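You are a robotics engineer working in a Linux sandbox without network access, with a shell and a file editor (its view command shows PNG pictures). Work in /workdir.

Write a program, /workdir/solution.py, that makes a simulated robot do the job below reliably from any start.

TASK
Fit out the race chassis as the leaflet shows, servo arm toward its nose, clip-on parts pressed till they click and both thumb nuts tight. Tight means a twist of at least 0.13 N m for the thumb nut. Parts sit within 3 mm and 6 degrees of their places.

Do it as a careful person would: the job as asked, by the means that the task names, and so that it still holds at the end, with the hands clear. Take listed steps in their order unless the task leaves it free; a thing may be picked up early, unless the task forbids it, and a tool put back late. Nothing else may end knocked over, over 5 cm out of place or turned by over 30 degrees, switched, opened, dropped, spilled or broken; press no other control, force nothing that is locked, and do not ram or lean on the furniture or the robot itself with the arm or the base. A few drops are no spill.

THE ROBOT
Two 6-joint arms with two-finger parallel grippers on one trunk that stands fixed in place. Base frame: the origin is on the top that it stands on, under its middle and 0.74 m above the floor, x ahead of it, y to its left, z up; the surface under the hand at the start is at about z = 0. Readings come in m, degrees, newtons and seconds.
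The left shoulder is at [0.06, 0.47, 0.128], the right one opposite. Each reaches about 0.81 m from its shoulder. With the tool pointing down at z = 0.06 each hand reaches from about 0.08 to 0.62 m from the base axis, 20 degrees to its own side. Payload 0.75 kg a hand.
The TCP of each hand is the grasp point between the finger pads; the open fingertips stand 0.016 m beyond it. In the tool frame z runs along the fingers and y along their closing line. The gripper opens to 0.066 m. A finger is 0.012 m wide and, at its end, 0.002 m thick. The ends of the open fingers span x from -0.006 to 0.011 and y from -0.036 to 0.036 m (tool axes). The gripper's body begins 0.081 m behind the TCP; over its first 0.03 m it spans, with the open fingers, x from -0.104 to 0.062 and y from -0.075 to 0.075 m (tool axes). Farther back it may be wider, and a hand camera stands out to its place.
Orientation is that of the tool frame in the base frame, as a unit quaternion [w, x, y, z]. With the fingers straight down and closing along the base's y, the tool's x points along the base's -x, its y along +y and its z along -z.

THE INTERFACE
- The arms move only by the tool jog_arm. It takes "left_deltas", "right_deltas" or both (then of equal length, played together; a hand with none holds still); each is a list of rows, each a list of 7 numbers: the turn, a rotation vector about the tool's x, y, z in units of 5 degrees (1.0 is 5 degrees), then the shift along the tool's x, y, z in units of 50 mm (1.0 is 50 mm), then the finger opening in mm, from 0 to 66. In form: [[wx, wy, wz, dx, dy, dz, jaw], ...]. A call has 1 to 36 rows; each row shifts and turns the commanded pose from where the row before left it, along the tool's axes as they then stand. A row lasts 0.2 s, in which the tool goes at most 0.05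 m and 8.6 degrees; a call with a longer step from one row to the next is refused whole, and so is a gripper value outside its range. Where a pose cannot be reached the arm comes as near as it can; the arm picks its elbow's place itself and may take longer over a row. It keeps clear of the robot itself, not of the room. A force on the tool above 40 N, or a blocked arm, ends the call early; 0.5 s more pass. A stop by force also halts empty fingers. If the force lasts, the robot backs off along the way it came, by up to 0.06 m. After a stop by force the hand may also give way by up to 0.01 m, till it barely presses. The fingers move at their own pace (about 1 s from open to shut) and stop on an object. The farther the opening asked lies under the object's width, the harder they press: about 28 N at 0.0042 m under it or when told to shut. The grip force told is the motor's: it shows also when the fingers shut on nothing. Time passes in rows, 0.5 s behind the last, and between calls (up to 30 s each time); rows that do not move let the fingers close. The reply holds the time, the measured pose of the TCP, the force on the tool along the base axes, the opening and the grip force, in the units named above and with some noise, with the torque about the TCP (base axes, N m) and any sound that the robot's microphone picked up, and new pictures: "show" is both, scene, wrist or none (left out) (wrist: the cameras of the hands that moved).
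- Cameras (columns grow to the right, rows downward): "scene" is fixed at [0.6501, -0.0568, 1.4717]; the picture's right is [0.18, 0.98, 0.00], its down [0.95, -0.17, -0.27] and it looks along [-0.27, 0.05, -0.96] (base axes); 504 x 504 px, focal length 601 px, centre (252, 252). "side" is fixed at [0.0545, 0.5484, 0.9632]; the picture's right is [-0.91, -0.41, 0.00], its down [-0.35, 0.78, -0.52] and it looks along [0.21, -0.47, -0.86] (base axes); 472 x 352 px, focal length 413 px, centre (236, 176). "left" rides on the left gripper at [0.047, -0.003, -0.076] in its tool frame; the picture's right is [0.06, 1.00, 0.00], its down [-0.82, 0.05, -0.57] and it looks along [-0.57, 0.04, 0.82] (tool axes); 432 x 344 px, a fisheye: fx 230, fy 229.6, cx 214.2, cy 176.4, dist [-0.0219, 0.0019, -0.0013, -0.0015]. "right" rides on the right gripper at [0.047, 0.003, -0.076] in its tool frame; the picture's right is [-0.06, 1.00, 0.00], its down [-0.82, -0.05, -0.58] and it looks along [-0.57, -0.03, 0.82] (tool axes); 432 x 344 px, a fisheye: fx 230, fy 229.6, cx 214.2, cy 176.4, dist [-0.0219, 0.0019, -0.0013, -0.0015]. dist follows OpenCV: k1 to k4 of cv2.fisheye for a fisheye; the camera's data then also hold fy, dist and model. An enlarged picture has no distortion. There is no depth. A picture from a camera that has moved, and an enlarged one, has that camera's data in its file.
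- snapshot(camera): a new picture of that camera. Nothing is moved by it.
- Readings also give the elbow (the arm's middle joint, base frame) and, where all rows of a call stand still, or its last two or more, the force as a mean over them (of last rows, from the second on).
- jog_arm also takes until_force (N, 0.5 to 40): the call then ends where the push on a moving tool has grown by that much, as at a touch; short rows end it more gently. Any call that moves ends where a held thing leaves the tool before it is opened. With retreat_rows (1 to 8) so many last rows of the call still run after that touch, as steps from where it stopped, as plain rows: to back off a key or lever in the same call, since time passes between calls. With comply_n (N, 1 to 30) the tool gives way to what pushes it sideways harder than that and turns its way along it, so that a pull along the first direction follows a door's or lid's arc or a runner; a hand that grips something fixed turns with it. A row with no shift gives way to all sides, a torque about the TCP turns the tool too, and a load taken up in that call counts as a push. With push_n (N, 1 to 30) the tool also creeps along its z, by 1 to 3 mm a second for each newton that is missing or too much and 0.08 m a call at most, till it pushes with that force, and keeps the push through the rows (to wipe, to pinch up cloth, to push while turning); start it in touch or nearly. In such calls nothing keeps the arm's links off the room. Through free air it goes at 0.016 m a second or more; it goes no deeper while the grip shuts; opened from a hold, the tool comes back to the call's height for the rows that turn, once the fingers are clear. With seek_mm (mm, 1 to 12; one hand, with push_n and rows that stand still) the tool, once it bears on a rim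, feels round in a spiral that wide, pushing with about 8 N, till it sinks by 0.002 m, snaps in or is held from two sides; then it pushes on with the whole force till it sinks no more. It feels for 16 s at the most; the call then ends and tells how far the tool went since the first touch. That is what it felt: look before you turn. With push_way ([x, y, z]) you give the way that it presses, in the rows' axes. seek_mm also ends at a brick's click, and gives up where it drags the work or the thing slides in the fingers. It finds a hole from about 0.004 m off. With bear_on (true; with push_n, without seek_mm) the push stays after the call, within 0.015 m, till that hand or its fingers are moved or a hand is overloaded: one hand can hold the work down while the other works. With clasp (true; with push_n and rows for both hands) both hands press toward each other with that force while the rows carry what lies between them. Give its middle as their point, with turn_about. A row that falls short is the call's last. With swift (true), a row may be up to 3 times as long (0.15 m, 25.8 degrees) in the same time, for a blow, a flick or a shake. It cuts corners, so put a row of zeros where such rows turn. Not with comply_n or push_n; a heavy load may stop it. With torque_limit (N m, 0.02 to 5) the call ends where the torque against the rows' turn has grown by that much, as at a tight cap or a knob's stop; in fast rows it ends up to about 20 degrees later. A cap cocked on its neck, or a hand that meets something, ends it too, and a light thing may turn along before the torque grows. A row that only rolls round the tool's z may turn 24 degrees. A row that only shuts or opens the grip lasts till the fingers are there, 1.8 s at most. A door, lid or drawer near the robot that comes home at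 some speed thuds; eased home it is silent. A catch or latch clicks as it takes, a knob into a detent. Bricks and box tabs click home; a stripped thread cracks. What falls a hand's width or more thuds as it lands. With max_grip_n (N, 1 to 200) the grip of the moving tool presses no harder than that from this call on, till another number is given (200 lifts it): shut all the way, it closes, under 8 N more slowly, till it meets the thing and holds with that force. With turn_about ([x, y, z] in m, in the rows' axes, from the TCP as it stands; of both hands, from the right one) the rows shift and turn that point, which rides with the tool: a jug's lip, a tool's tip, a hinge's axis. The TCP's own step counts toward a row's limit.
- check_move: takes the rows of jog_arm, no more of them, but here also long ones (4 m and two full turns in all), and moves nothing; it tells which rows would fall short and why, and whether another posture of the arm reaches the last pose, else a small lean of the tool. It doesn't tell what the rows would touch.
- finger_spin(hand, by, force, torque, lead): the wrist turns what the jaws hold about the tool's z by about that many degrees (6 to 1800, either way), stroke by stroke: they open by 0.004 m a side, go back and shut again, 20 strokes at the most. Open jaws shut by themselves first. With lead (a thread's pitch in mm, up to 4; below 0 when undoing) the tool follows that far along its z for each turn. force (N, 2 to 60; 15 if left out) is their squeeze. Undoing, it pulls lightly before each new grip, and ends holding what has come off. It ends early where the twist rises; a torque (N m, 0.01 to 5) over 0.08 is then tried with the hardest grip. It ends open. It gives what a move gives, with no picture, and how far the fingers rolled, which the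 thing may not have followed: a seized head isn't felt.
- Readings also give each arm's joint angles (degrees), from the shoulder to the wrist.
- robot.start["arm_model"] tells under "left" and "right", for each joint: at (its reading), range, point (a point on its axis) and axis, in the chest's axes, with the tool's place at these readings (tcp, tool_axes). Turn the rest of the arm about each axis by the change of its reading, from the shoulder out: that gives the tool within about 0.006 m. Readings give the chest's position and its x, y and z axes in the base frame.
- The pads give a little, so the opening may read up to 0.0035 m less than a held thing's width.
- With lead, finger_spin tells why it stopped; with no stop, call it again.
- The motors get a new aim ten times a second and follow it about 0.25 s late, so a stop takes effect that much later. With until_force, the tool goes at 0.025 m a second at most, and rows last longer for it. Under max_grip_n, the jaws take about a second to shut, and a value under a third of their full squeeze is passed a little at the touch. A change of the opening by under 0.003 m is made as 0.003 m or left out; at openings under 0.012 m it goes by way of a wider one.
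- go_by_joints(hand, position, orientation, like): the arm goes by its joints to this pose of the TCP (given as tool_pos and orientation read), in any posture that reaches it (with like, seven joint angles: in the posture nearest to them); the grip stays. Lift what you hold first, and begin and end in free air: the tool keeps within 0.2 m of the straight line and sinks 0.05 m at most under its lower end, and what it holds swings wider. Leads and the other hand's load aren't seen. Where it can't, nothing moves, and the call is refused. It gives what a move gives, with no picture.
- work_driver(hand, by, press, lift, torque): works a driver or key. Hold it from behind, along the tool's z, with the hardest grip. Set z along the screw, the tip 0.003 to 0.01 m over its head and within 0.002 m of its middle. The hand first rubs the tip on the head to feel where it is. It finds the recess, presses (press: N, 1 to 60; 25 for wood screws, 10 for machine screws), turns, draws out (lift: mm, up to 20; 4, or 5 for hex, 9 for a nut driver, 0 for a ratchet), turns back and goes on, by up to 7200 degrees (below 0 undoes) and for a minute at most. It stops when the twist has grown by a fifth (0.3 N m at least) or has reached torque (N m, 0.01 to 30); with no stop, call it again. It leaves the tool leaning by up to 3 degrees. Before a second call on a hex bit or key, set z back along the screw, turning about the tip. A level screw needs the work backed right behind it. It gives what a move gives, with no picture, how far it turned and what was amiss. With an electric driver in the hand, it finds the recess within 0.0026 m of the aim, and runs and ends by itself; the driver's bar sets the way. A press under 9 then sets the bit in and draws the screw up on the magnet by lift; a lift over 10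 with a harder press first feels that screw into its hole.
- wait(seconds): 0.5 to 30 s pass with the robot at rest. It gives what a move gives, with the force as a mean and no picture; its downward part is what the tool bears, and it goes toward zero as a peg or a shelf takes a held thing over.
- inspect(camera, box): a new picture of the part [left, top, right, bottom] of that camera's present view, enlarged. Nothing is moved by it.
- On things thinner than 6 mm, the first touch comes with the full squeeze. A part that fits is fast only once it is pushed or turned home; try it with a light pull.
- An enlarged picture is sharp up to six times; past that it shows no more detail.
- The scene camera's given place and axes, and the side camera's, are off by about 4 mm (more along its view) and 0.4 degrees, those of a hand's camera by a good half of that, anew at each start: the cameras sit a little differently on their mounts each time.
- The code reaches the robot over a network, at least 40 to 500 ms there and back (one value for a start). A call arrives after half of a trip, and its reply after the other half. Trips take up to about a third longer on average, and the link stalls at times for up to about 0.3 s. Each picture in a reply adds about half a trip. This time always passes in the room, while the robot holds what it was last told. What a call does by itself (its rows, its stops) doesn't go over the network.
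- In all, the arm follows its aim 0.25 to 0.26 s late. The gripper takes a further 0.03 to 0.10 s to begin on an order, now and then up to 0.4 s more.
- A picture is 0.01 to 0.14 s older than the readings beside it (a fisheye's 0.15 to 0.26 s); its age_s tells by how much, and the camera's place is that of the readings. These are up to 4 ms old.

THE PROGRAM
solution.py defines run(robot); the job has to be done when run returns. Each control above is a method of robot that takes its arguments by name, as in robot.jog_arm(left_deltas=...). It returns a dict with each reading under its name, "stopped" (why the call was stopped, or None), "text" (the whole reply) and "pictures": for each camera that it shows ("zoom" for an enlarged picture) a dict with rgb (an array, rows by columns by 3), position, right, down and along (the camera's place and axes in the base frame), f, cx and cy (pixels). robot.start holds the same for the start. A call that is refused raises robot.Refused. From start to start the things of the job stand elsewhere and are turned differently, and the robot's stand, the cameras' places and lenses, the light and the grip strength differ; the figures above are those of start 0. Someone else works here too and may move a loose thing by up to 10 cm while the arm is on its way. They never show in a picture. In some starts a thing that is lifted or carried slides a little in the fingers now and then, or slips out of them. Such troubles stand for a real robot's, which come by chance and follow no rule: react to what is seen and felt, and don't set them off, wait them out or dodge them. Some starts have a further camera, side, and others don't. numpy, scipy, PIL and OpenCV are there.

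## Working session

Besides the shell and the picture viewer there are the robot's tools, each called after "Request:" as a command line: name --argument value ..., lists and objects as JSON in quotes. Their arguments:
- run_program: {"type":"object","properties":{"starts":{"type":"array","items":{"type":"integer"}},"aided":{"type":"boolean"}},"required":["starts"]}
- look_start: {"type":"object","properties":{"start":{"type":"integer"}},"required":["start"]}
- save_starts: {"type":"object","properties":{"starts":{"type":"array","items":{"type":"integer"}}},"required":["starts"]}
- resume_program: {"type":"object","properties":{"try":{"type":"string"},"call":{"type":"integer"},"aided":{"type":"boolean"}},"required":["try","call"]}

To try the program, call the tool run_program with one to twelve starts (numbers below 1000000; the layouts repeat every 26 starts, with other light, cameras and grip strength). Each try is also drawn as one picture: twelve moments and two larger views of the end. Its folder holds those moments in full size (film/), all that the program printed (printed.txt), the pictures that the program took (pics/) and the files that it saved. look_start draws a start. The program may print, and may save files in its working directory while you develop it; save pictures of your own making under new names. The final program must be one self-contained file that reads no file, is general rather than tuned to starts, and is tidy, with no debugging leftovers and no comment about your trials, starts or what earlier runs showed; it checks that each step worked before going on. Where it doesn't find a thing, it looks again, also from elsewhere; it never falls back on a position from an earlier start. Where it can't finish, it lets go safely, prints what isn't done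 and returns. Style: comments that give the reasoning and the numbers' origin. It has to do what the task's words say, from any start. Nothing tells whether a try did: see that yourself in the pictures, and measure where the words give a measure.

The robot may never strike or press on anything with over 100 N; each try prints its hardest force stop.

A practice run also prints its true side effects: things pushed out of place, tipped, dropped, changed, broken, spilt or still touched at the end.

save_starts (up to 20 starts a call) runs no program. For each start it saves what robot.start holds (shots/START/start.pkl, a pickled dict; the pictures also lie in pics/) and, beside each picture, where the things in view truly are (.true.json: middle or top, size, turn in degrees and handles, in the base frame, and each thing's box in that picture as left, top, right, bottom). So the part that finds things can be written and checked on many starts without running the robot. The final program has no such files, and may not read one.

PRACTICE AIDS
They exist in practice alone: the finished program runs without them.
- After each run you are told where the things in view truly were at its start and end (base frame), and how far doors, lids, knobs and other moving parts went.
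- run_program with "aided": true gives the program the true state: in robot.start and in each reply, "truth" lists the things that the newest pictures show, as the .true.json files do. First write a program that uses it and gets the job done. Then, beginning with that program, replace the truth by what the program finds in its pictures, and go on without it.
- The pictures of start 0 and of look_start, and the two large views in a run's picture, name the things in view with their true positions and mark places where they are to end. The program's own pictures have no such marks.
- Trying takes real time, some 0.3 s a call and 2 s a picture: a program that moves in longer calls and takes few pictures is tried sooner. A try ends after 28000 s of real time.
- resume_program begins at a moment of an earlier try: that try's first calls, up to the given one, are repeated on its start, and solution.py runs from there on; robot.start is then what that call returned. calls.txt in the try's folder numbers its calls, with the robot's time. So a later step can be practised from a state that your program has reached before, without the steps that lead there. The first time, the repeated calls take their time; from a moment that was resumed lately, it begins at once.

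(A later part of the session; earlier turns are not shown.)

Request:
run_program --starts '[130,131,132,133,134,135,136,137,138,139,140,141]'

```text
start 130: the program ran to its end; ended at 1946 s after 936 calls; force stops 0; side effects: none; picture: runs/055_start130/film.png
truly, at the start (base frame, m): steering servo middle [0.256, 0.241, 0.028], turned 24.0 degrees; radio receiver middle [0.285, 0.315, 0.014], turned -117.0 degrees; speed controller middle [0.524, 0.297, 0.016], turned -174.0 degrees; brushless motor middle [0.235, -0.381, 0.024], turned -88.0 degrees; race battery middle [0.251, -0.297, 0.019], turned -88.0 degrees; battery brace middle [0.449, -0.406, 0.014], turned 69.0 degrees; buggy wing middle [0.455, -0.309, 0.02], turned 99.0 degrees; servo arm middle [0.451, 0.238, 0.013], turned -45.0 degrees; receiver cover middle [0.275, 0.388, 0.016], turned 85.0 degrees; cooling fan middle [0.462, 0.385, 0.012], turned 95.0 degrees; heat sink middle [0.331, -0.398, 0.022], turned 128.0 degrees; thumb nut middle [0.511, 0.247, 0.013], turned -73.0 degrees; thumb nut middle [0.438, 0.295, 0.013], turned -30.0 degrees; wing clamp middle [0.363, 0.274, 0.013], turned -139.0 degrees; race chassis middle [0.375, -0.015, 0.052], turned -90.0 degrees; radio parts board middle [0.382, 0.305, 0.003], turned -89.0 degrees
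truly, at the end (base frame, m): steering servo middle [0.374, 0.097, 0.05], turned -90.0 degrees; radio receiver middle [0.346, 0.053, 0.036], turned -90.0 degrees; speed controller middle [0.404, 0.053, 0.039], turned -90.0 degrees; brushless motor middle [0.367, -0.077, 0.046], turned -90.0 degrees; race battery middle [0.374, -0.016, 0.041], turned -90.0 degrees; battery brace middle [0.374, -0.015, 0.06], turned 90.0 degrees; buggy wing middle [0.374, -0.204, 0.101], turned -90.0 degrees; servo arm middle [0.384, 0.105, 0.074], turned -90.0 degrees; receiver cover middle [0.346, 0.053, 0.039], turned 90.0 degrees; cooling fan middle [0.404, 0.053, 0.053], turned 180.0 degrees; heat sink middle [0.374, -0.077, 0.055], turned 90.0 degrees; thumb nut middle [0.434, -0.015, 0.063], turned -161.0 degrees; thumb nut middle [0.314, -0.015, 0.063], turned 161.0 degrees; wing clamp middle [0.374, -0.191, 0.097], turned -90.0 degrees; sensor plug middle [0.284, 0.485, 0.006], turned 90.0 degrees; sensor plug middle [0.284, 0.527, 0.006], turned 90.0 degrees
The chassis is fitted out.

start 131: the program ran to its end; ended at 2543 s after 1196 calls; force stops 0; side effects: none; picture: runs/055_start131/film.png
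truly, at the start (base frame, m): steering servo middle [0.234, 0.149, 0.028], turned -90.0 degrees; radio receiver middle [0.423, 0.197, 0.014], turned 147.0 degrees; speed controller middle [0.388, 0.136, 0.017], turned 63.0 degrees; brushless motor middle [0.247, -0.488, 0.024], turned -98.0 degrees; race battery middle [0.232, -0.395, 0.019], turned -28.0 degrees; battery brace middle [0.455, -0.508, 0.014], turned -98.0 degrees; buggy wing middle [0.433, -0.43, 0.02], turned -98.0 degrees; servo arm middle [0.306, 0.17, 0.013], turned 108.0 degrees; receiver cover middle [0.248, 0.282, 0.015], turned 85.0 degrees; cooling fan middle [0.305, 0.261, 0.012], turned 77.0 degrees; heat sink middle [0.307, -0.399, 0.022], turned -112.0 degrees; thumb nut middle [0.485, 0.132, 0.009], turned -94.0 degrees; thumb nut middle [0.349, 0.271, 0.013], turned 179.0 degrees; wing clamp middle [0.436, 0.28, 0.011], turned 131.0 degrees; race chassis middle [0.325, -0.115, 0.052], turned -90.0 degrees; radio parts board middle [0.339, 0.192, 0.003], turned -90.0 degrees
truly, at the end (base frame, m): steering servo middle [0.324, -0.002, 0.05], turned -90.0 degrees; radio receiver middle [0.296, -0.046, 0.036], turned -90.0 degrees; speed controller middle [0.353, -0.046, 0.039], turned 90.0 degrees; brushless motor middle [0.318, -0.176, 0.046], turned -90.0 degrees; race battery middle [0.324, -0.115, 0.041], turned -90.0 degrees; battery brace middle [0.324, -0.115, 0.06], turned -90.0 degrees; buggy wing middle [0.324, -0.303, 0.101], turned -90.0 degrees; servo arm middle [0.334, 0.006, 0.074], turned -90.0 degrees; receiver cover middle [0.296, -0.046, 0.039], turned -91.0 degrees; cooling fan middle [0.353, -0.046, 0.053], turned 90.0 degrees; heat sink middle [0.325,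 -0.176, 0.055], turned 90.0 degrees; thumb nut middle [0.385, -0.114, 0.063], turned 106.0 degrees; thumb nut middle [0.265, -0.114, 0.063], turned -156.0 degrees; wing clamp middle [0.325, -0.29, 0.097], turned -90.0 degrees; blue phase plug middle [0.232, 0.471, 0.006], turned 90.0 degrees; sensor plug middle [0.235, 0.427, 0.006], turned 90.0 degrees
motor: stopped in row 7 (right hand): the held thing left the tool; the commanded pose is now the measured one; trying again
nut: it isn't seen between the fingers; trying again
nut: the arm fell behind; trying again
The chassis is fitted out.

start 132: the program ran to its end; ended at 2040 s after 991 calls; force stops 0; side effects: none; picture: runs/055_start132/film.png
truly, at the start (base frame, m): steering servo middle [0.231, 0.255, 0.028], turned -95.0 degrees; radio receiver middle [0.231, 0.213, 0.012], turned -167.0 degrees; speed controller middle [0.383, 0.245, 0.017], turned 162.0 degrees; brushless motor middle [0.212, -0.372, 0.024], turned -89.0 degrees; race battery middle [0.246, -0.269, 0.019], turned -92.0 degrees; battery brace middle [0.352, -0.402, 0.014], turned -163.0 degrees; buggy wing middle [0.387, -0.287, 0.02], turned -89.0 degrees; servo arm middle [0.486, 0.255, 0.006], turned -90.0 degrees; receiver cover middle [0.299, 0.384, 0.015], turned -129.0 degrees; cooling fan middle [0.366, 0.322, 0.012], turned -95.0 degrees; heat sink middle [0.413, -0.413, 0.019], turned -107.0 degrees; thumb nut middle [0.418, 0.315, 0.013], turned 12.0 degrees; thumb nut middle [0.327, 0.247, 0.013], turned 90.0 degrees; wing clamp middle [0.468, 0.334, 0.013], turned -148.0 degrees; race chassis middle [0.325, -0.015, 0.052], turned -90.0 degrees; set-up jig middle [0.325, -0.004, 0.007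], turned -90.0 degrees
truly, at the end (base frame, m): steering servo middle [0.325, 0.099, 0.05], turned -90.0 degrees; radio receiver middle [0.296, 0.055, 0.036], turned -91.0 degrees; speed controller middle [0.355, 0.055, 0.039], turned 90.0 degrees; brushless motor middle [0.319, -0.075, 0.046], turned -90.0 degrees; race battery middle [0.325, -0.013, 0.041], turned -90.0 degrees; battery brace middle [0.326, -0.012, 0.06], turned -90.0 degrees; buggy wing middle [0.324, -0.201, 0.101], turned -90.0 degrees; servo arm middle [0.335, 0.107, 0.074], turned -90.0 degrees; receiver cover middle [0.296, 0.055, 0.039], turned 90.0 degrees; cooling fan middle [0.355, 0.055, 0.053], turned 180.0 degrees; heat sink middle [0.325, -0.075, 0.055], turned 90.0 degrees; thumb nut middle [0.265, -0.013, 0.063], turned -32.0 degrees; thumb nut middle [0.385, -0.013, 0.063], turned 175.0 degrees; wing clamp middle [0.325, -0.189, 0.097], turned -90.0 degrees; sensor plug middle [0.235, 0.485, 0.006], turned 90.0 degrees; sensor plug middle [0.235, 0.527, 0.006], turned 90.0 degrees
The chassis is fitted out.

start 133: the program ran to its end; ended at 2298 s after 1019 calls; force stops 0; side effects: none; picture: runs/055_start133/film.png
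truly, at the start (base frame, m): steering servo middle [0.273, 0.127, 0.028], turned -48.0 degrees; radio receiver middle [0.272, 0.25, 0.014], turned -136.0 degrees; speed controller middle [0.468, 0.161, 0.017], turned -176.0 degrees; brushless motor middle [0.236, -0.491, 0.022], turned -83.0 degrees; race battery middle [0.303, -0.388, 0.019], turned -90.0 degrees; battery brace middle [0.496, -0.51, 0.014], turned 145.0 degrees; buggy wing middle [0.461, -0.388, 0.02], turned -90.0 degrees; servo arm middle [0.329, 0.135, 0.013], turned -131.0 degrees; receiver cover middle [0.341, 0.287, 0.015], turned -149.0 degrees; cooling fan middle [0.388, 0.219, 0.012], turned -65.0 degrees; heat sink middle [0.41, -0.517, 0.019], turned -112.0 degrees; thumb nut middle [0.5, 0.11, 0.009], turned -61.0 degrees; thumb nut middle [0.531, 0.161, 0.008], turned -132.0 degrees; wing clamp middle [0.51, 0.248, 0.013], turned 0.0 degrees; race chassis middle [0.375, -0.115, 0.052], turned -90.0 degrees; set-up jig middle [0.375, -0.104, 0.007], turned -90.0 degrees
truly, at the end (base frame, m): steering servo middle [0.374, -0.002, 0.05], turned -90.0 degrees; radio receiver middle [0.346, -0.047, 0.036], turned -90.0 degrees; speed controller middle [0.403, -0.046, 0.039], turned 90.0 degrees; brushless motor middle [0.381, -0.176, 0.046], turned 90.0 degrees; race battery middle [0.374, -0.115, 0.041], turned -90.0 degrees; battery brace middle [0.375, -0.115, 0.06], turned -90.0 degrees; buggy wing middle [0.376, -0.303, 0.101], turned -90.0 degrees; servo arm middle [0.384, 0.006, 0.074], turned -91.0 degrees; receiver cover middle [0.346, -0.046, 0.039], turned 90.0 degrees; cooling fan middle [0.403, -0.046, 0.053], turned 0.0 degrees; heat sink middle [0.375, -0.176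, 0.055], turned 90.0 degrees; thumb nut middle [0.315, -0.114, 0.063], turned -33.0 degrees; thumb nut middle [0.435, -0.114, 0.063], turned 11.0 degrees; wing clamp middle [0.375, -0.29, 0.097], turned -90.0 degrees; blue phase plug middle [0.282, 0.471, 0.006], turned 90.0 degrees; sensor plug middle [0.285, 0.427, 0.006], turned 90.0 degrees
The chassis is fitted out.

start 134: the program ran to its end; ended at 1907 s after 914 calls; force stops 0; side effects: none; picture: runs/055_start134/film.png
truly, at the start (base frame, m): steering servo middle [0.235, 0.271, 0.028], turned -174.0 degrees; radio receiver middle [0.205, 0.348, 0.014], turned 35.0 degrees; speed controller middle [0.351, 0.284, 0.017], turned 154.0 degrees; brushless motor middle [0.235, -0.371, 0.024], turned -90.0 degrees; race battery middle [0.213, -0.273, 0.019], turned -180.0 degrees; battery brace middle [0.443, -0.362, 0.014], turned -90.0 degrees; buggy wing middle [0.411, -0.288, 0.02], turned -90.0 degrees; servo arm middle [0.413, 0.255, 0.013], turned -78.0 degrees; receiver cover middle [0.274, 0.36, 0.017], turned -137.0 degrees; cooling fan middle [0.365, 0.372, 0.012], turned -44.0 degrees; heat sink middle [0.478, -0.418, 0.019], turned -128.0 degrees; thumb nut middle [0.469, 0.266, 0.013], turned -167.0 degrees; thumb nut middle [0.425, 0.316, 0.013], turned -85.0 degrees; wing clamp middle [0.427, 0.368, 0.013], turned -85.0 degrees; race chassis middle [0.325, -0.015, 0.052], turned -90.0 degrees; set-up jig middle [0.325, -0.004, 0.007], turned -90.0 degrees
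truly, at the end (base frame, m): steering servo middle [0.325, 0.098, 0.05], turned -90.0 degrees; radio receiver middle [0.295, 0.054, 0.036], turned -90.0 degrees; speed controller middle [0.353, 0.054, 0.039], turned 90.0 degrees; brushless motor middle [0.317, -0.076, 0.046], turned -90.0 degrees; race battery middle [0.325, -0.014, 0.041], turned -90.0 degrees; battery brace middle [0.325, -0.013, 0.06], turned -90.0 degrees; buggy wing middle [0.324, -0.203, 0.101], turned -90.0 degrees; servo arm middle [0.335, 0.106, 0.074], turned -91.0 degrees; receiver cover middle [0.296, 0.054, 0.039], turned 90.0 degrees; cooling fan middle [0.353, 0.054, 0.053], turned 0.0 degrees; heat sink middle [0.324, -0.076, 0.055], turned -90.0 degrees; thumb nut middle [0.265, -0.014, 0.063], turned 99.0 degrees; thumb nut middle [0.385, -0.014, 0.063], turned -40.0 degrees; wing clamp middle [0.324, -0.19, 0.097], turned -90.0 degrees; sensor plug middle [0.234, 0.485, 0.006], turned 90.0 degrees; sensor plug middle [0.234, 0.527, 0.006], turned 90.0 degrees
The chassis is fitted out.

start 135: the program ran to its end; ended at 2261 s after 1059 calls; force stops 0; side effects: none; picture: runs/055_start135/film.png
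truly, at the start (base frame, m): steering servo middle [0.283, 0.318, 0.028], turned -123.0 degrees; radio receiver middle [0.263, 0.414, 0.014], turned 95.0 degrees; speed controller middle [0.388, 0.308, 0.017], turned 54.0 degrees; brushless motor middle [0.279, -0.323, 0.024], turned 94.0 degrees; race battery middle [0.243, -0.218, 0.018], turned 108.0 degrees; battery brace middle [0.429, -0.367, 0.013], turned -172.0 degrees; buggy wing middle [0.578, -0.283, 0.019], turned 146.0 degrees; servo arm middle [0.278, 0.251, 0.006], turned -14.0 degrees; receiver cover middle [0.332, 0.375, 0.017], turned -92.0 degrees; cooling fan middle [0.402, 0.374, 0.012], turned -92.0 degrees; heat sink middle [0.409, -0.253, 0.022], turned -14.0 degrees; thumb nut middle [0.523, 0.291, 0.009], turned 90.0 degrees; thumb nut middle [0.471, 0.34, 0.013], turned -92.0 degrees; wing clamp middle [0.479, 0.391, 0.013], turned -92.0 degrees; race chassis middle [0.375, 0.035, 0.052], turned -90.0 degrees; set-up jig middle [0.375, 0.046, 0.007], turned -90.0 degrees
truly, at the end (base frame, m): steering servo middle [0.375, 0.149, 0.05], turned -90.0 degrees; radio receiver middle [0.345, 0.105, 0.036], turned -90.0 degrees; speed controller middle [0.403, 0.104, 0.039], turned -90.0 degrees; brushless motor middle [0.368, -0.025, 0.046], turned -90.0 degrees; race battery middle [0.374, 0.037, 0.041], turned -90.0 degrees; battery brace middle [0.374, 0.036, 0.06], turned -90.0 degrees; buggy wing middle [0.375, -0.152, 0.101], turned -89.0 degrees; servo arm middle [0.385, 0.157, 0.074], turned -90.0 degrees; receiver cover middle [0.346, 0.105, 0.039], turned -90.0 degrees; cooling fan middle [0.403, 0.104, 0.053], turned 0.0 degrees; heat sink middle [0.375, -0.025, 0.055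], turned 90.0 degrees; thumb nut middle [0.315, 0.037, 0.063], turned 64.0 degrees; thumb nut middle [0.435, 0.037, 0.063], turned -72.0 degrees; wing clamp middle [0.375, -0.139, 0.097], turned 90.0 degrees; sensor plug middle [0.284, 0.535, 0.006], turned 90.0 degrees; sensor plug middle [0.284, 0.577, 0.006], turned 90.0 degrees
nut: it isn't where it was; trying again
nut: it isn't seen between the fingers; trying again
The chassis is fitted out.

start 136: the program ran to its end; ended at 2041 s after 974 calls; force stops 0; side effects: none; picture: runs/055_start136/film.png
truly, at the start (base frame, m): steering servo middle [0.213, 0.21, 0.028], turned -100.0 degrees; radio receiver middle [0.445, 0.199, 0.014], turned -175.0 degrees; speed controller middle [0.365, 0.322, 0.015], turned 157.0 degrees; brushless motor middle [0.316, -0.476, 0.024], turned 157.0 degrees; race battery middle [0.215, -0.367, 0.019], turned 114.0 degrees; battery brace middle [0.521, -0.45, 0.013], turned -84.0 degrees; buggy wing middle [0.411, -0.388, 0.02], turned -90.0 degrees; servo arm middle [0.295, 0.209, 0.013], turned 128.0 degrees; receiver cover middle [0.207, 0.279, 0.017], turned -95.0 degrees; cooling fan middle [0.326, 0.255, 0.012], turned -81.0 degrees; heat sink middle [0.482, -0.511, 0.022], turned -149.0 degrees; thumb nut middle [0.346, 0.197, 0.013], turned -90.0 degrees; thumb nut middle [0.356, 0.141, 0.009], turned -119.0 degrees; wing clamp middle [0.431, 0.272, 0.013], turned -100.0 degrees; race chassis middle [0.325, -0.115, 0.052], turned -90.0 degrees; radio parts board middle [0.323, 0.236, 0.003], turned -100.0 degrees
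truly, at the end (base frame, m): steering servo middle [0.324, -0.003, 0.05], turned -90.0 degrees; radio receiver middle [0.295, -0.047, 0.036], turned -90.0 degrees; speed controller middle [0.353, -0.047, 0.039], turned 90.0 degrees; brushless motor middle [0.317, -0.177, 0.046], turned -90.0 degrees; race battery middle [0.324, -0.116, 0.041], turned -90.0 degrees; battery brace middle [0.325, -0.115, 0.06], turned 90.0 degrees; buggy wing middle [0.324, -0.304, 0.101], turned -90.0 degrees; servo arm middle [0.334, 0.005, 0.074], turned -90.0 degrees; receiver cover middle [0.295, -0.047, 0.039], turned -90.0 degrees; cooling fan middle [0.353, -0.047, 0.053], turned 179.0 degrees; heat sink middle [0.324, -0.177, 0.055], turned -90.0 degrees; thumb nut middle [0.384, -0.115, 0.063], turned 51.0 degrees; thumb nut middle [0.264, -0.115, 0.063], turned -117.0 degrees; wing clamp middle [0.324, -0.291, 0.097], turned -90.0 degrees; blue phase plug middle [0.232, 0.471, 0.006], turned 90.0 degrees; sensor plug middle [0.235, 0.427, 0.006], turned 90.0 degrees
speed controller: stopped in row 6 (left hand): the held thing left the tool; the commanded pose is now the measured one; trying again
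The chassis is fitted out.

start 137: the program ran to its end; ended at 1939 s after 975 calls; force stops 0; side effects: none; picture: runs/055_start137/film.png
truly, at the start (base frame, m): steering servo middle [0.251, 0.304, 0.028], turned 52.0 degrees; radio receiver middle [0.321, 0.214, 0.012], turned 175.0 degrees; speed controller middle [0.397, 0.232, 0.017], turned -100.0 degrees; brushless motor middle [0.235, -0.371, 0.024], turned -90.0 degrees; race battery middle [0.253, -0.288, 0.019], turned -90.0 degrees; battery brace middle [0.381, -0.428, 0.008], turned 86.0 degrees; buggy wing middle [0.411, -0.288, 0.02], turned -90.0 degrees; servo arm middle [0.321, 0.27, 0.013], turned 12.0 degrees; receiver cover middle [0.224, 0.382, 0.015], turned -102.0 degrees; cooling fan middle [0.376, 0.341, 0.012], turned -85.0 degrees; heat sink middle [0.468, -0.364, 0.022], turned 61.0 degrees; thumb nut middle [0.277, 0.377, 0.013], turned -22.0 degrees; thumb nut middle [0.359, 0.288, 0.013], turned 86.0 degrees; wing clamp middle [0.343, 0.379, 0.013], turned 83.0 degrees; race chassis middle [0.325, -0.015, 0.052], turned -90.0 degrees; set-up jig middle [0.325, -0.004, 0.007], turned -90.0 degrees
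truly, at the end (base frame, m): steering servo middle [0.326, 0.097, 0.05], turned -91.0 degrees; radio receiver middle [0.296, 0.054, 0.036], turned -91.0 degrees; speed controller middle [0.354, 0.054, 0.039], turned 90.0 degrees; brushless motor middle [0.318, -0.076, 0.046], turned -90.0 degrees; race battery middle [0.325, -0.014, 0.041], turned -90.0 degrees; battery brace middle [0.325, -0.015, 0.06], turned 90.0 degrees; buggy wing middle [0.323, -0.203, 0.101], turned -90.0 degrees; servo arm middle [0.336, 0.105, 0.074], turned -91.0 degrees; receiver cover middle [0.296, 0.054, 0.039], turned 90.0 degrees; cooling fan middle [0.354, 0.054, 0.053], turned 180.0 degrees; heat sink middle [0.325, -0.076, 0.055], turned 90.0 degrees; thumb nut middle [0.265, -0.014, 0.063], turned 175.0 degrees; thumb nut middle [0.385, -0.015, 0.063], turned -102.0 degrees; wing clamp middle [0.324, -0.19, 0.097], turned 90.0 degrees; sensor plug middle [0.234, 0.485, 0.006], turned 90.0 degrees; sensor plug middle [0.234, 0.527, 0.006], turned 90.0 degrees
receiver: the fingers don't get round it; trying again
The chassis is fitted out.

start 138: the program ran to its end; ended at 1957 s after 1020 calls; force stops 0; side effects: none; picture: runs/055_start138/film.png
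truly, at the start (base frame, m): steering servo middle [0.297, 0.199, 0.028], turned -167.0 degrees; radio receiver middle [0.285, 0.262, 0.014], turned 0.0 degrees; speed controller middle [0.267, 0.327, 0.017], turned 175.0 degrees; brushless motor middle [0.244, -0.627, 0.018], turned -97.0 degrees; race battery middle [0.487, -0.341, 0.019], turned -107.0 degrees; battery brace middle [0.353, -0.317, 0.014], turned 76.0 degrees; buggy wing middle [0.522, -0.466, 0.02], turned 92.0 degrees; servo arm middle [0.487, 0.195, 0.013], turned 66.0 degrees; receiver cover middle [0.423, 0.24, 0.017], turned -117.0 degrees; cooling fan middle [0.342, 0.298, 0.012], turned 161.0 degrees; heat sink middle [0.401, -0.469, 0.022], turned -138.0 degrees; thumb nut middle [0.525, 0.332, 0.009], turned -37.0 degrees; thumb nut middle [0.493, 0.299, 0.013], turned -2.0 degrees; wing clamp middle [0.341, 0.201, 0.013], turned -157.0 degrees; race chassis middle [0.375, -0.065, 0.052], turned -90.0 degrees; set-up jig middle [0.375, -0.054, 0.007], turned -90.0 degrees
truly, at the end (base frame, m): steering servo middle [0.374, 0.047, 0.05], turned -90.0 degrees; radio receiver middle [0.346, 0.003, 0.036], turned -90.0 degrees; speed controller middle [0.403, 0.004, 0.039], turned -90.0 degrees; brushless motor middle [0.368, -0.127, 0.046], turned 90.0 degrees; race battery middle [0.374, -0.065, 0.041], turned -90.0 degrees; battery brace middle [0.374, -0.065, 0.06], turned 90.0 degrees; buggy wing middle [0.375, -0.253, 0.101], turned -89.0 degrees; servo arm middle [0.384, 0.055, 0.074], turned -90.0 degrees; receiver cover middle [0.345, 0.003, 0.039], turned 90.0 degrees; cooling fan middle [0.403, 0.004, 0.053], turned 180.0 degrees; heat sink middle [0.374, -0.127, 0.055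], turned 90.0 degrees; thumb nut middle [0.314, -0.065, 0.063], turned -116.0 degrees; thumb nut middle [0.434, -0.065, 0.063], turned 45.0 degrees; wing clamp middle [0.374, -0.241, 0.097], turned -90.0 degrees; sensor plug middle [0.284, 0.435, 0.006], turned 90.0 degrees; sensor plug middle [0.284, 0.477, 0.006], turned 90.0 degrees
battery: stopped in row 6 (right hand): the held thing left the tool; the commanded pose is now the measured one; trying again
The chassis is fitted out.

start 139: the program ran to its end; ended at 1918 s after 989 calls; force stops 0; side effects: none; picture: runs/055_start139/film.png
truly, at the start (base frame, m): steering servo middle [0.248, 0.34, 0.026], turned 60.0 degrees; radio receiver middle [0.312, 0.176, 0.014], turned -117.0 degrees; speed controller middle [0.443, 0.203, 0.017], turned -170.0 degrees; brushless motor middle [0.241, -0.384, 0.023], turned 78.0 degrees; race battery middle [0.303, -0.338, 0.019], turned -90.0 degrees; battery brace middle [0.525, -0.432, 0.014], turned 59.0 degrees; buggy wing middle [0.461, -0.338, 0.02], turned -90.0 degrees; servo arm middle [0.342, 0.274, 0.013], turned 56.0 degrees; receiver cover middle [0.342, 0.329, 0.017], turned -4.0 degrees; cooling fan middle [0.405, 0.288, 0.012], turned -88.0 degrees; heat sink middle [0.382, -0.468, 0.019], turned 58.0 degrees; thumb nut middle [0.527, 0.221, 0.009], turned -93.0 degrees; thumb nut middle [0.35, 0.227, 0.013], turned 84.0 degrees; wing clamp middle [0.48, 0.311, 0.013], turned -88.0 degrees; race chassis middle [0.375, -0.065, 0.052], turned -90.0 degrees; radio parts board middle [0.382, 0.253, 0.003], turned -88.0 degrees
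truly, at the end (base frame, m): steering servo middle [0.375, 0.047, 0.05], turned -90.0 degrees; radio receiver middle [0.345, 0.003, 0.036], turned -90.0 degrees; speed controller middle [0.404, 0.004, 0.039], turned 90.0 degrees; brushless motor middle [0.368, -0.126, 0.046], turned -90.0 degrees; race battery middle [0.375, -0.064, 0.041], turned -90.0 degrees; battery brace middle [0.374, -0.064, 0.06], turned 90.0 degrees; buggy wing middle [0.375, -0.253, 0.101], turned -90.0 degrees; servo arm middle [0.385, 0.055, 0.074], turned -90.0 degrees; receiver cover middle [0.346, 0.004, 0.039], turned -90.0 degrees; cooling fan middle [0.404, 0.004, 0.053], turned 180.0 degrees; heat sink middle [0.375, -0.126, 0.055], turned -90.0 degrees; thumb nut middle [0.315, -0.064, 0.063], turned 178.0 degrees; thumb nut middle [0.435, -0.064, 0.063], turned -12.0 degrees; wing clamp middle [0.375, -0.24, 0.097], turned -90.0 degrees; sensor plug middle [0.285, 0.435, 0.006], turned 90.0 degrees; sensor plug middle [0.285, 0.477, 0.006], turned 90.0 degrees
fan: it isn't where it was; trying again
clamp: stopped in row 8 (right hand): the held thing left the tool; the commanded pose is now the measured one; trying again
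The chassis is fitted out.

start 140: the program ran to its end; ended at 2086 s after 1027 calls; force stops 0; side effects: none; picture: runs/055_start140/film.png
truly, at the start (base frame, m): steering servo middle [0.227, 0.339, 0.028], turned -100.0 degrees; radio receiver middle [0.215, 0.389, 0.014], turned 119.0 degrees; speed controller middle [0.355, 0.299, 0.017], turned 31.0 degrees; brushless motor middle [0.205, -0.322, 0.024], turned -92.0 degrees; race battery middle [0.218, -0.232, 0.019], turned 83.0 degrees; battery brace middle [0.369, -0.361, 0.014], turned 166.0 degrees; buggy wing middle [0.384, -0.244, 0.02], turned -92.0 degrees; servo arm middle [0.296, 0.331, 0.013], turned -100.0 degrees; receiver cover middle [0.296, 0.432, 0.017], turned 163.0 degrees; cooling fan middle [0.366, 0.394, 0.012], turned -100.0 degrees; heat sink middle [0.459, -0.389, 0.014], turned 177.0 degrees; thumb nut middle [0.45, 0.286, 0.013], turned -155.0 degrees; thumb nut middle [0.483, 0.385, 0.01], turned -90.0 degrees; wing clamp middle [0.421, 0.406, 0.013], turned 125.0 degrees; race chassis middle [0.325, 0.035, 0.052], turned -90.0 degrees; set-up jig middle [0.325, 0.046, 0.007], turned -90.0 degrees
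truly, at the end (base frame, m): steering servo middle [0.324, 0.149, 0.05], turned -90.0 degrees; radio receiver middle [0.295, 0.105, 0.036], turned -90.0 degrees; speed controller middle [0.354, 0.105, 0.039], turned -90.0 degrees; brushless motor middle [0.317, -0.025, 0.046], turned -90.0 degrees; race battery middle [0.324, 0.036, 0.041], turned -90.0 degrees; battery brace middle [0.325, 0.036, 0.06], turned 90.0 degrees; buggy wing middle [0.324, -0.152, 0.101], turned -90.0 degrees; servo arm middle [0.334, 0.157, 0.074], turned -87.0 degrees; receiver cover middle [0.296, 0.105, 0.039], turned 90.0 degrees; cooling fan middle [0.354, 0.105, 0.053], turned 90.0 degrees; heat sink middle [0.324, -0.025, 0.055], turned 90.0 degrees; thumb nut middle [0.385, 0.037, 0.063], turned -76.0 degrees; thumb nut middle [0.265, 0.037, 0.063], turned -79.0 degrees; wing clamp middle [0.324, -0.139, 0.097], turned -90.0 degrees; sensor plug middle [0.235, 0.535, 0.006], turned 90.0 degrees; sensor plug middle [0.235, 0.577, 0.006], turned 90.0 degrees
heat sink: it isn't where it was; trying again
clamp: it isn't where it was; trying again
The chassis is fitted out.

start 141: the program ran to its end; ended at 2114 s after 1015 calls; force stops 0; side effects: none; picture: runs/055_start141/film.png
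truly, at the start (base frame, m): steering servo middle [0.265, 0.273, 0.028], turned -32.0 degrees; radio receiver middle [0.43, 0.413, 0.014], turned -20.0 degrees; speed controller middle [0.407, 0.314, 0.017], turned -6.0 degrees; brushless motor middle [0.283, -0.328, 0.024], turned -89.0 degrees; race battery middle [0.299, -0.245, 0.019], turned -89.0 degrees; battery brace middle [0.48, -0.371, 0.013], turned 63.0 degrees; buggy wing middle [0.461, -0.245, 0.02], turned 90.0 degrees; servo arm middle [0.254, 0.376, 0.013], turned 37.0 degrees; receiver cover middle [0.333, 0.431, 0.016], turned 23.0 degrees; cooling fan middle [0.47, 0.3, 0.012], turned -23.0 degrees; heat sink middle [0.375, -0.327, 0.022], turned -89.0 degrees; thumb nut middle [0.573, 0.311, 0.007], turned 125.0 degrees; thumb nut middle [0.437, 0.372, 0.013], turned 0.0 degrees; wing clamp middle [0.538, 0.397, 0.008], turned 138.0 degrees; race chassis middle [0.375, 0.035, 0.052], turned -90.0 degrees; set-up jig middle [0.375, 0.046, 0.007], turned -90.0 degrees
truly, at the end (base frame, m): steering servo middle [0.374, 0.149, 0.05], turned -90.0 degrees; radio receiver middle [0.345, 0.105, 0.036], turned -91.0 degrees; speed controller middle [0.403, 0.106, 0.039], turned -90.0 degrees; brushless motor middle [0.368, -0.024, 0.046], turned -90.0 degrees; race battery middle [0.374, 0.037, 0.041], turned -90.0 degrees; battery brace middle [0.375, 0.037, 0.06], turned 90.0 degrees; buggy wing middle [0.374, -0.151, 0.101], turned -90.0 degrees; servo arm middle [0.384, 0.157, 0.074], turned -90.0 degrees; receiver cover middle [0.345, 0.106, 0.039], turned -90.0 degrees; cooling fan middle [0.403, 0.106, 0.053], turned 0.0 degrees; heat sink middle [0.374, -0.024, 0.055], turned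 90.0 degrees; thumb nut middle [0.434, 0.038, 0.063], turned 118.0 degrees; thumb nut middle [0.314, 0.038, 0.063], turned 36.0 degrees; wing clamp middle [0.374, -0.138, 0.097], turned 90.0 degrees; sensor plug middle [0.284, 0.535, 0.006], turned 90.0 degrees; sensor plug middle [0.284, 0.577, 0.006], turned 90.0 degrees
The chassis is fitted out.
```

View /workdir/runs/055_start131/film.png

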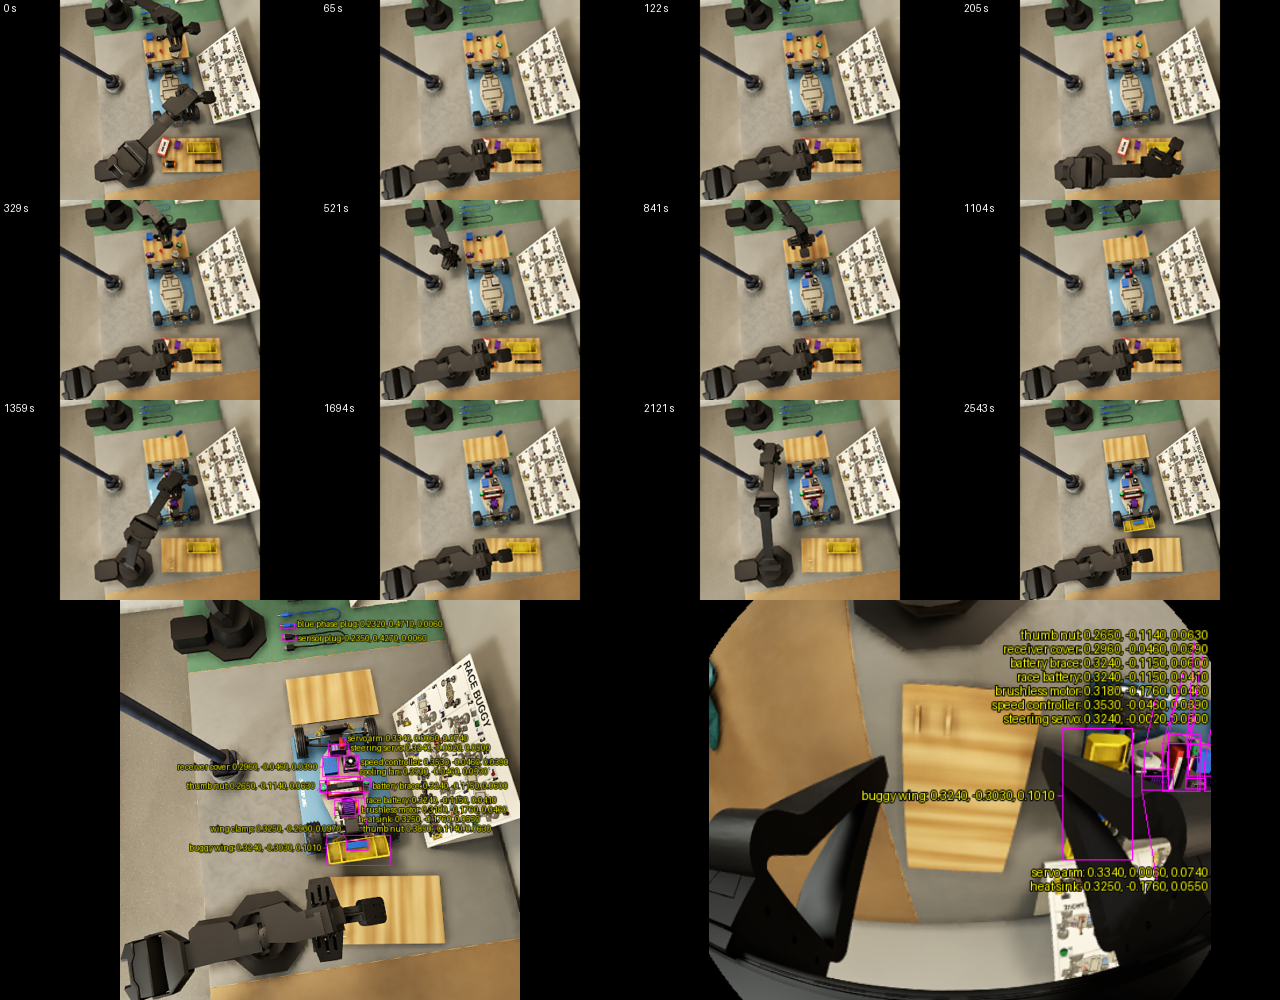

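```bash
cd /workdir && cp solution.py /tmp/solution_055.py && cp -r src /tmp/src_ctx12a && md5sum solution.py
```

```text
d8779c816c3c3e992a0d64dc81fe917d  solution.py
```

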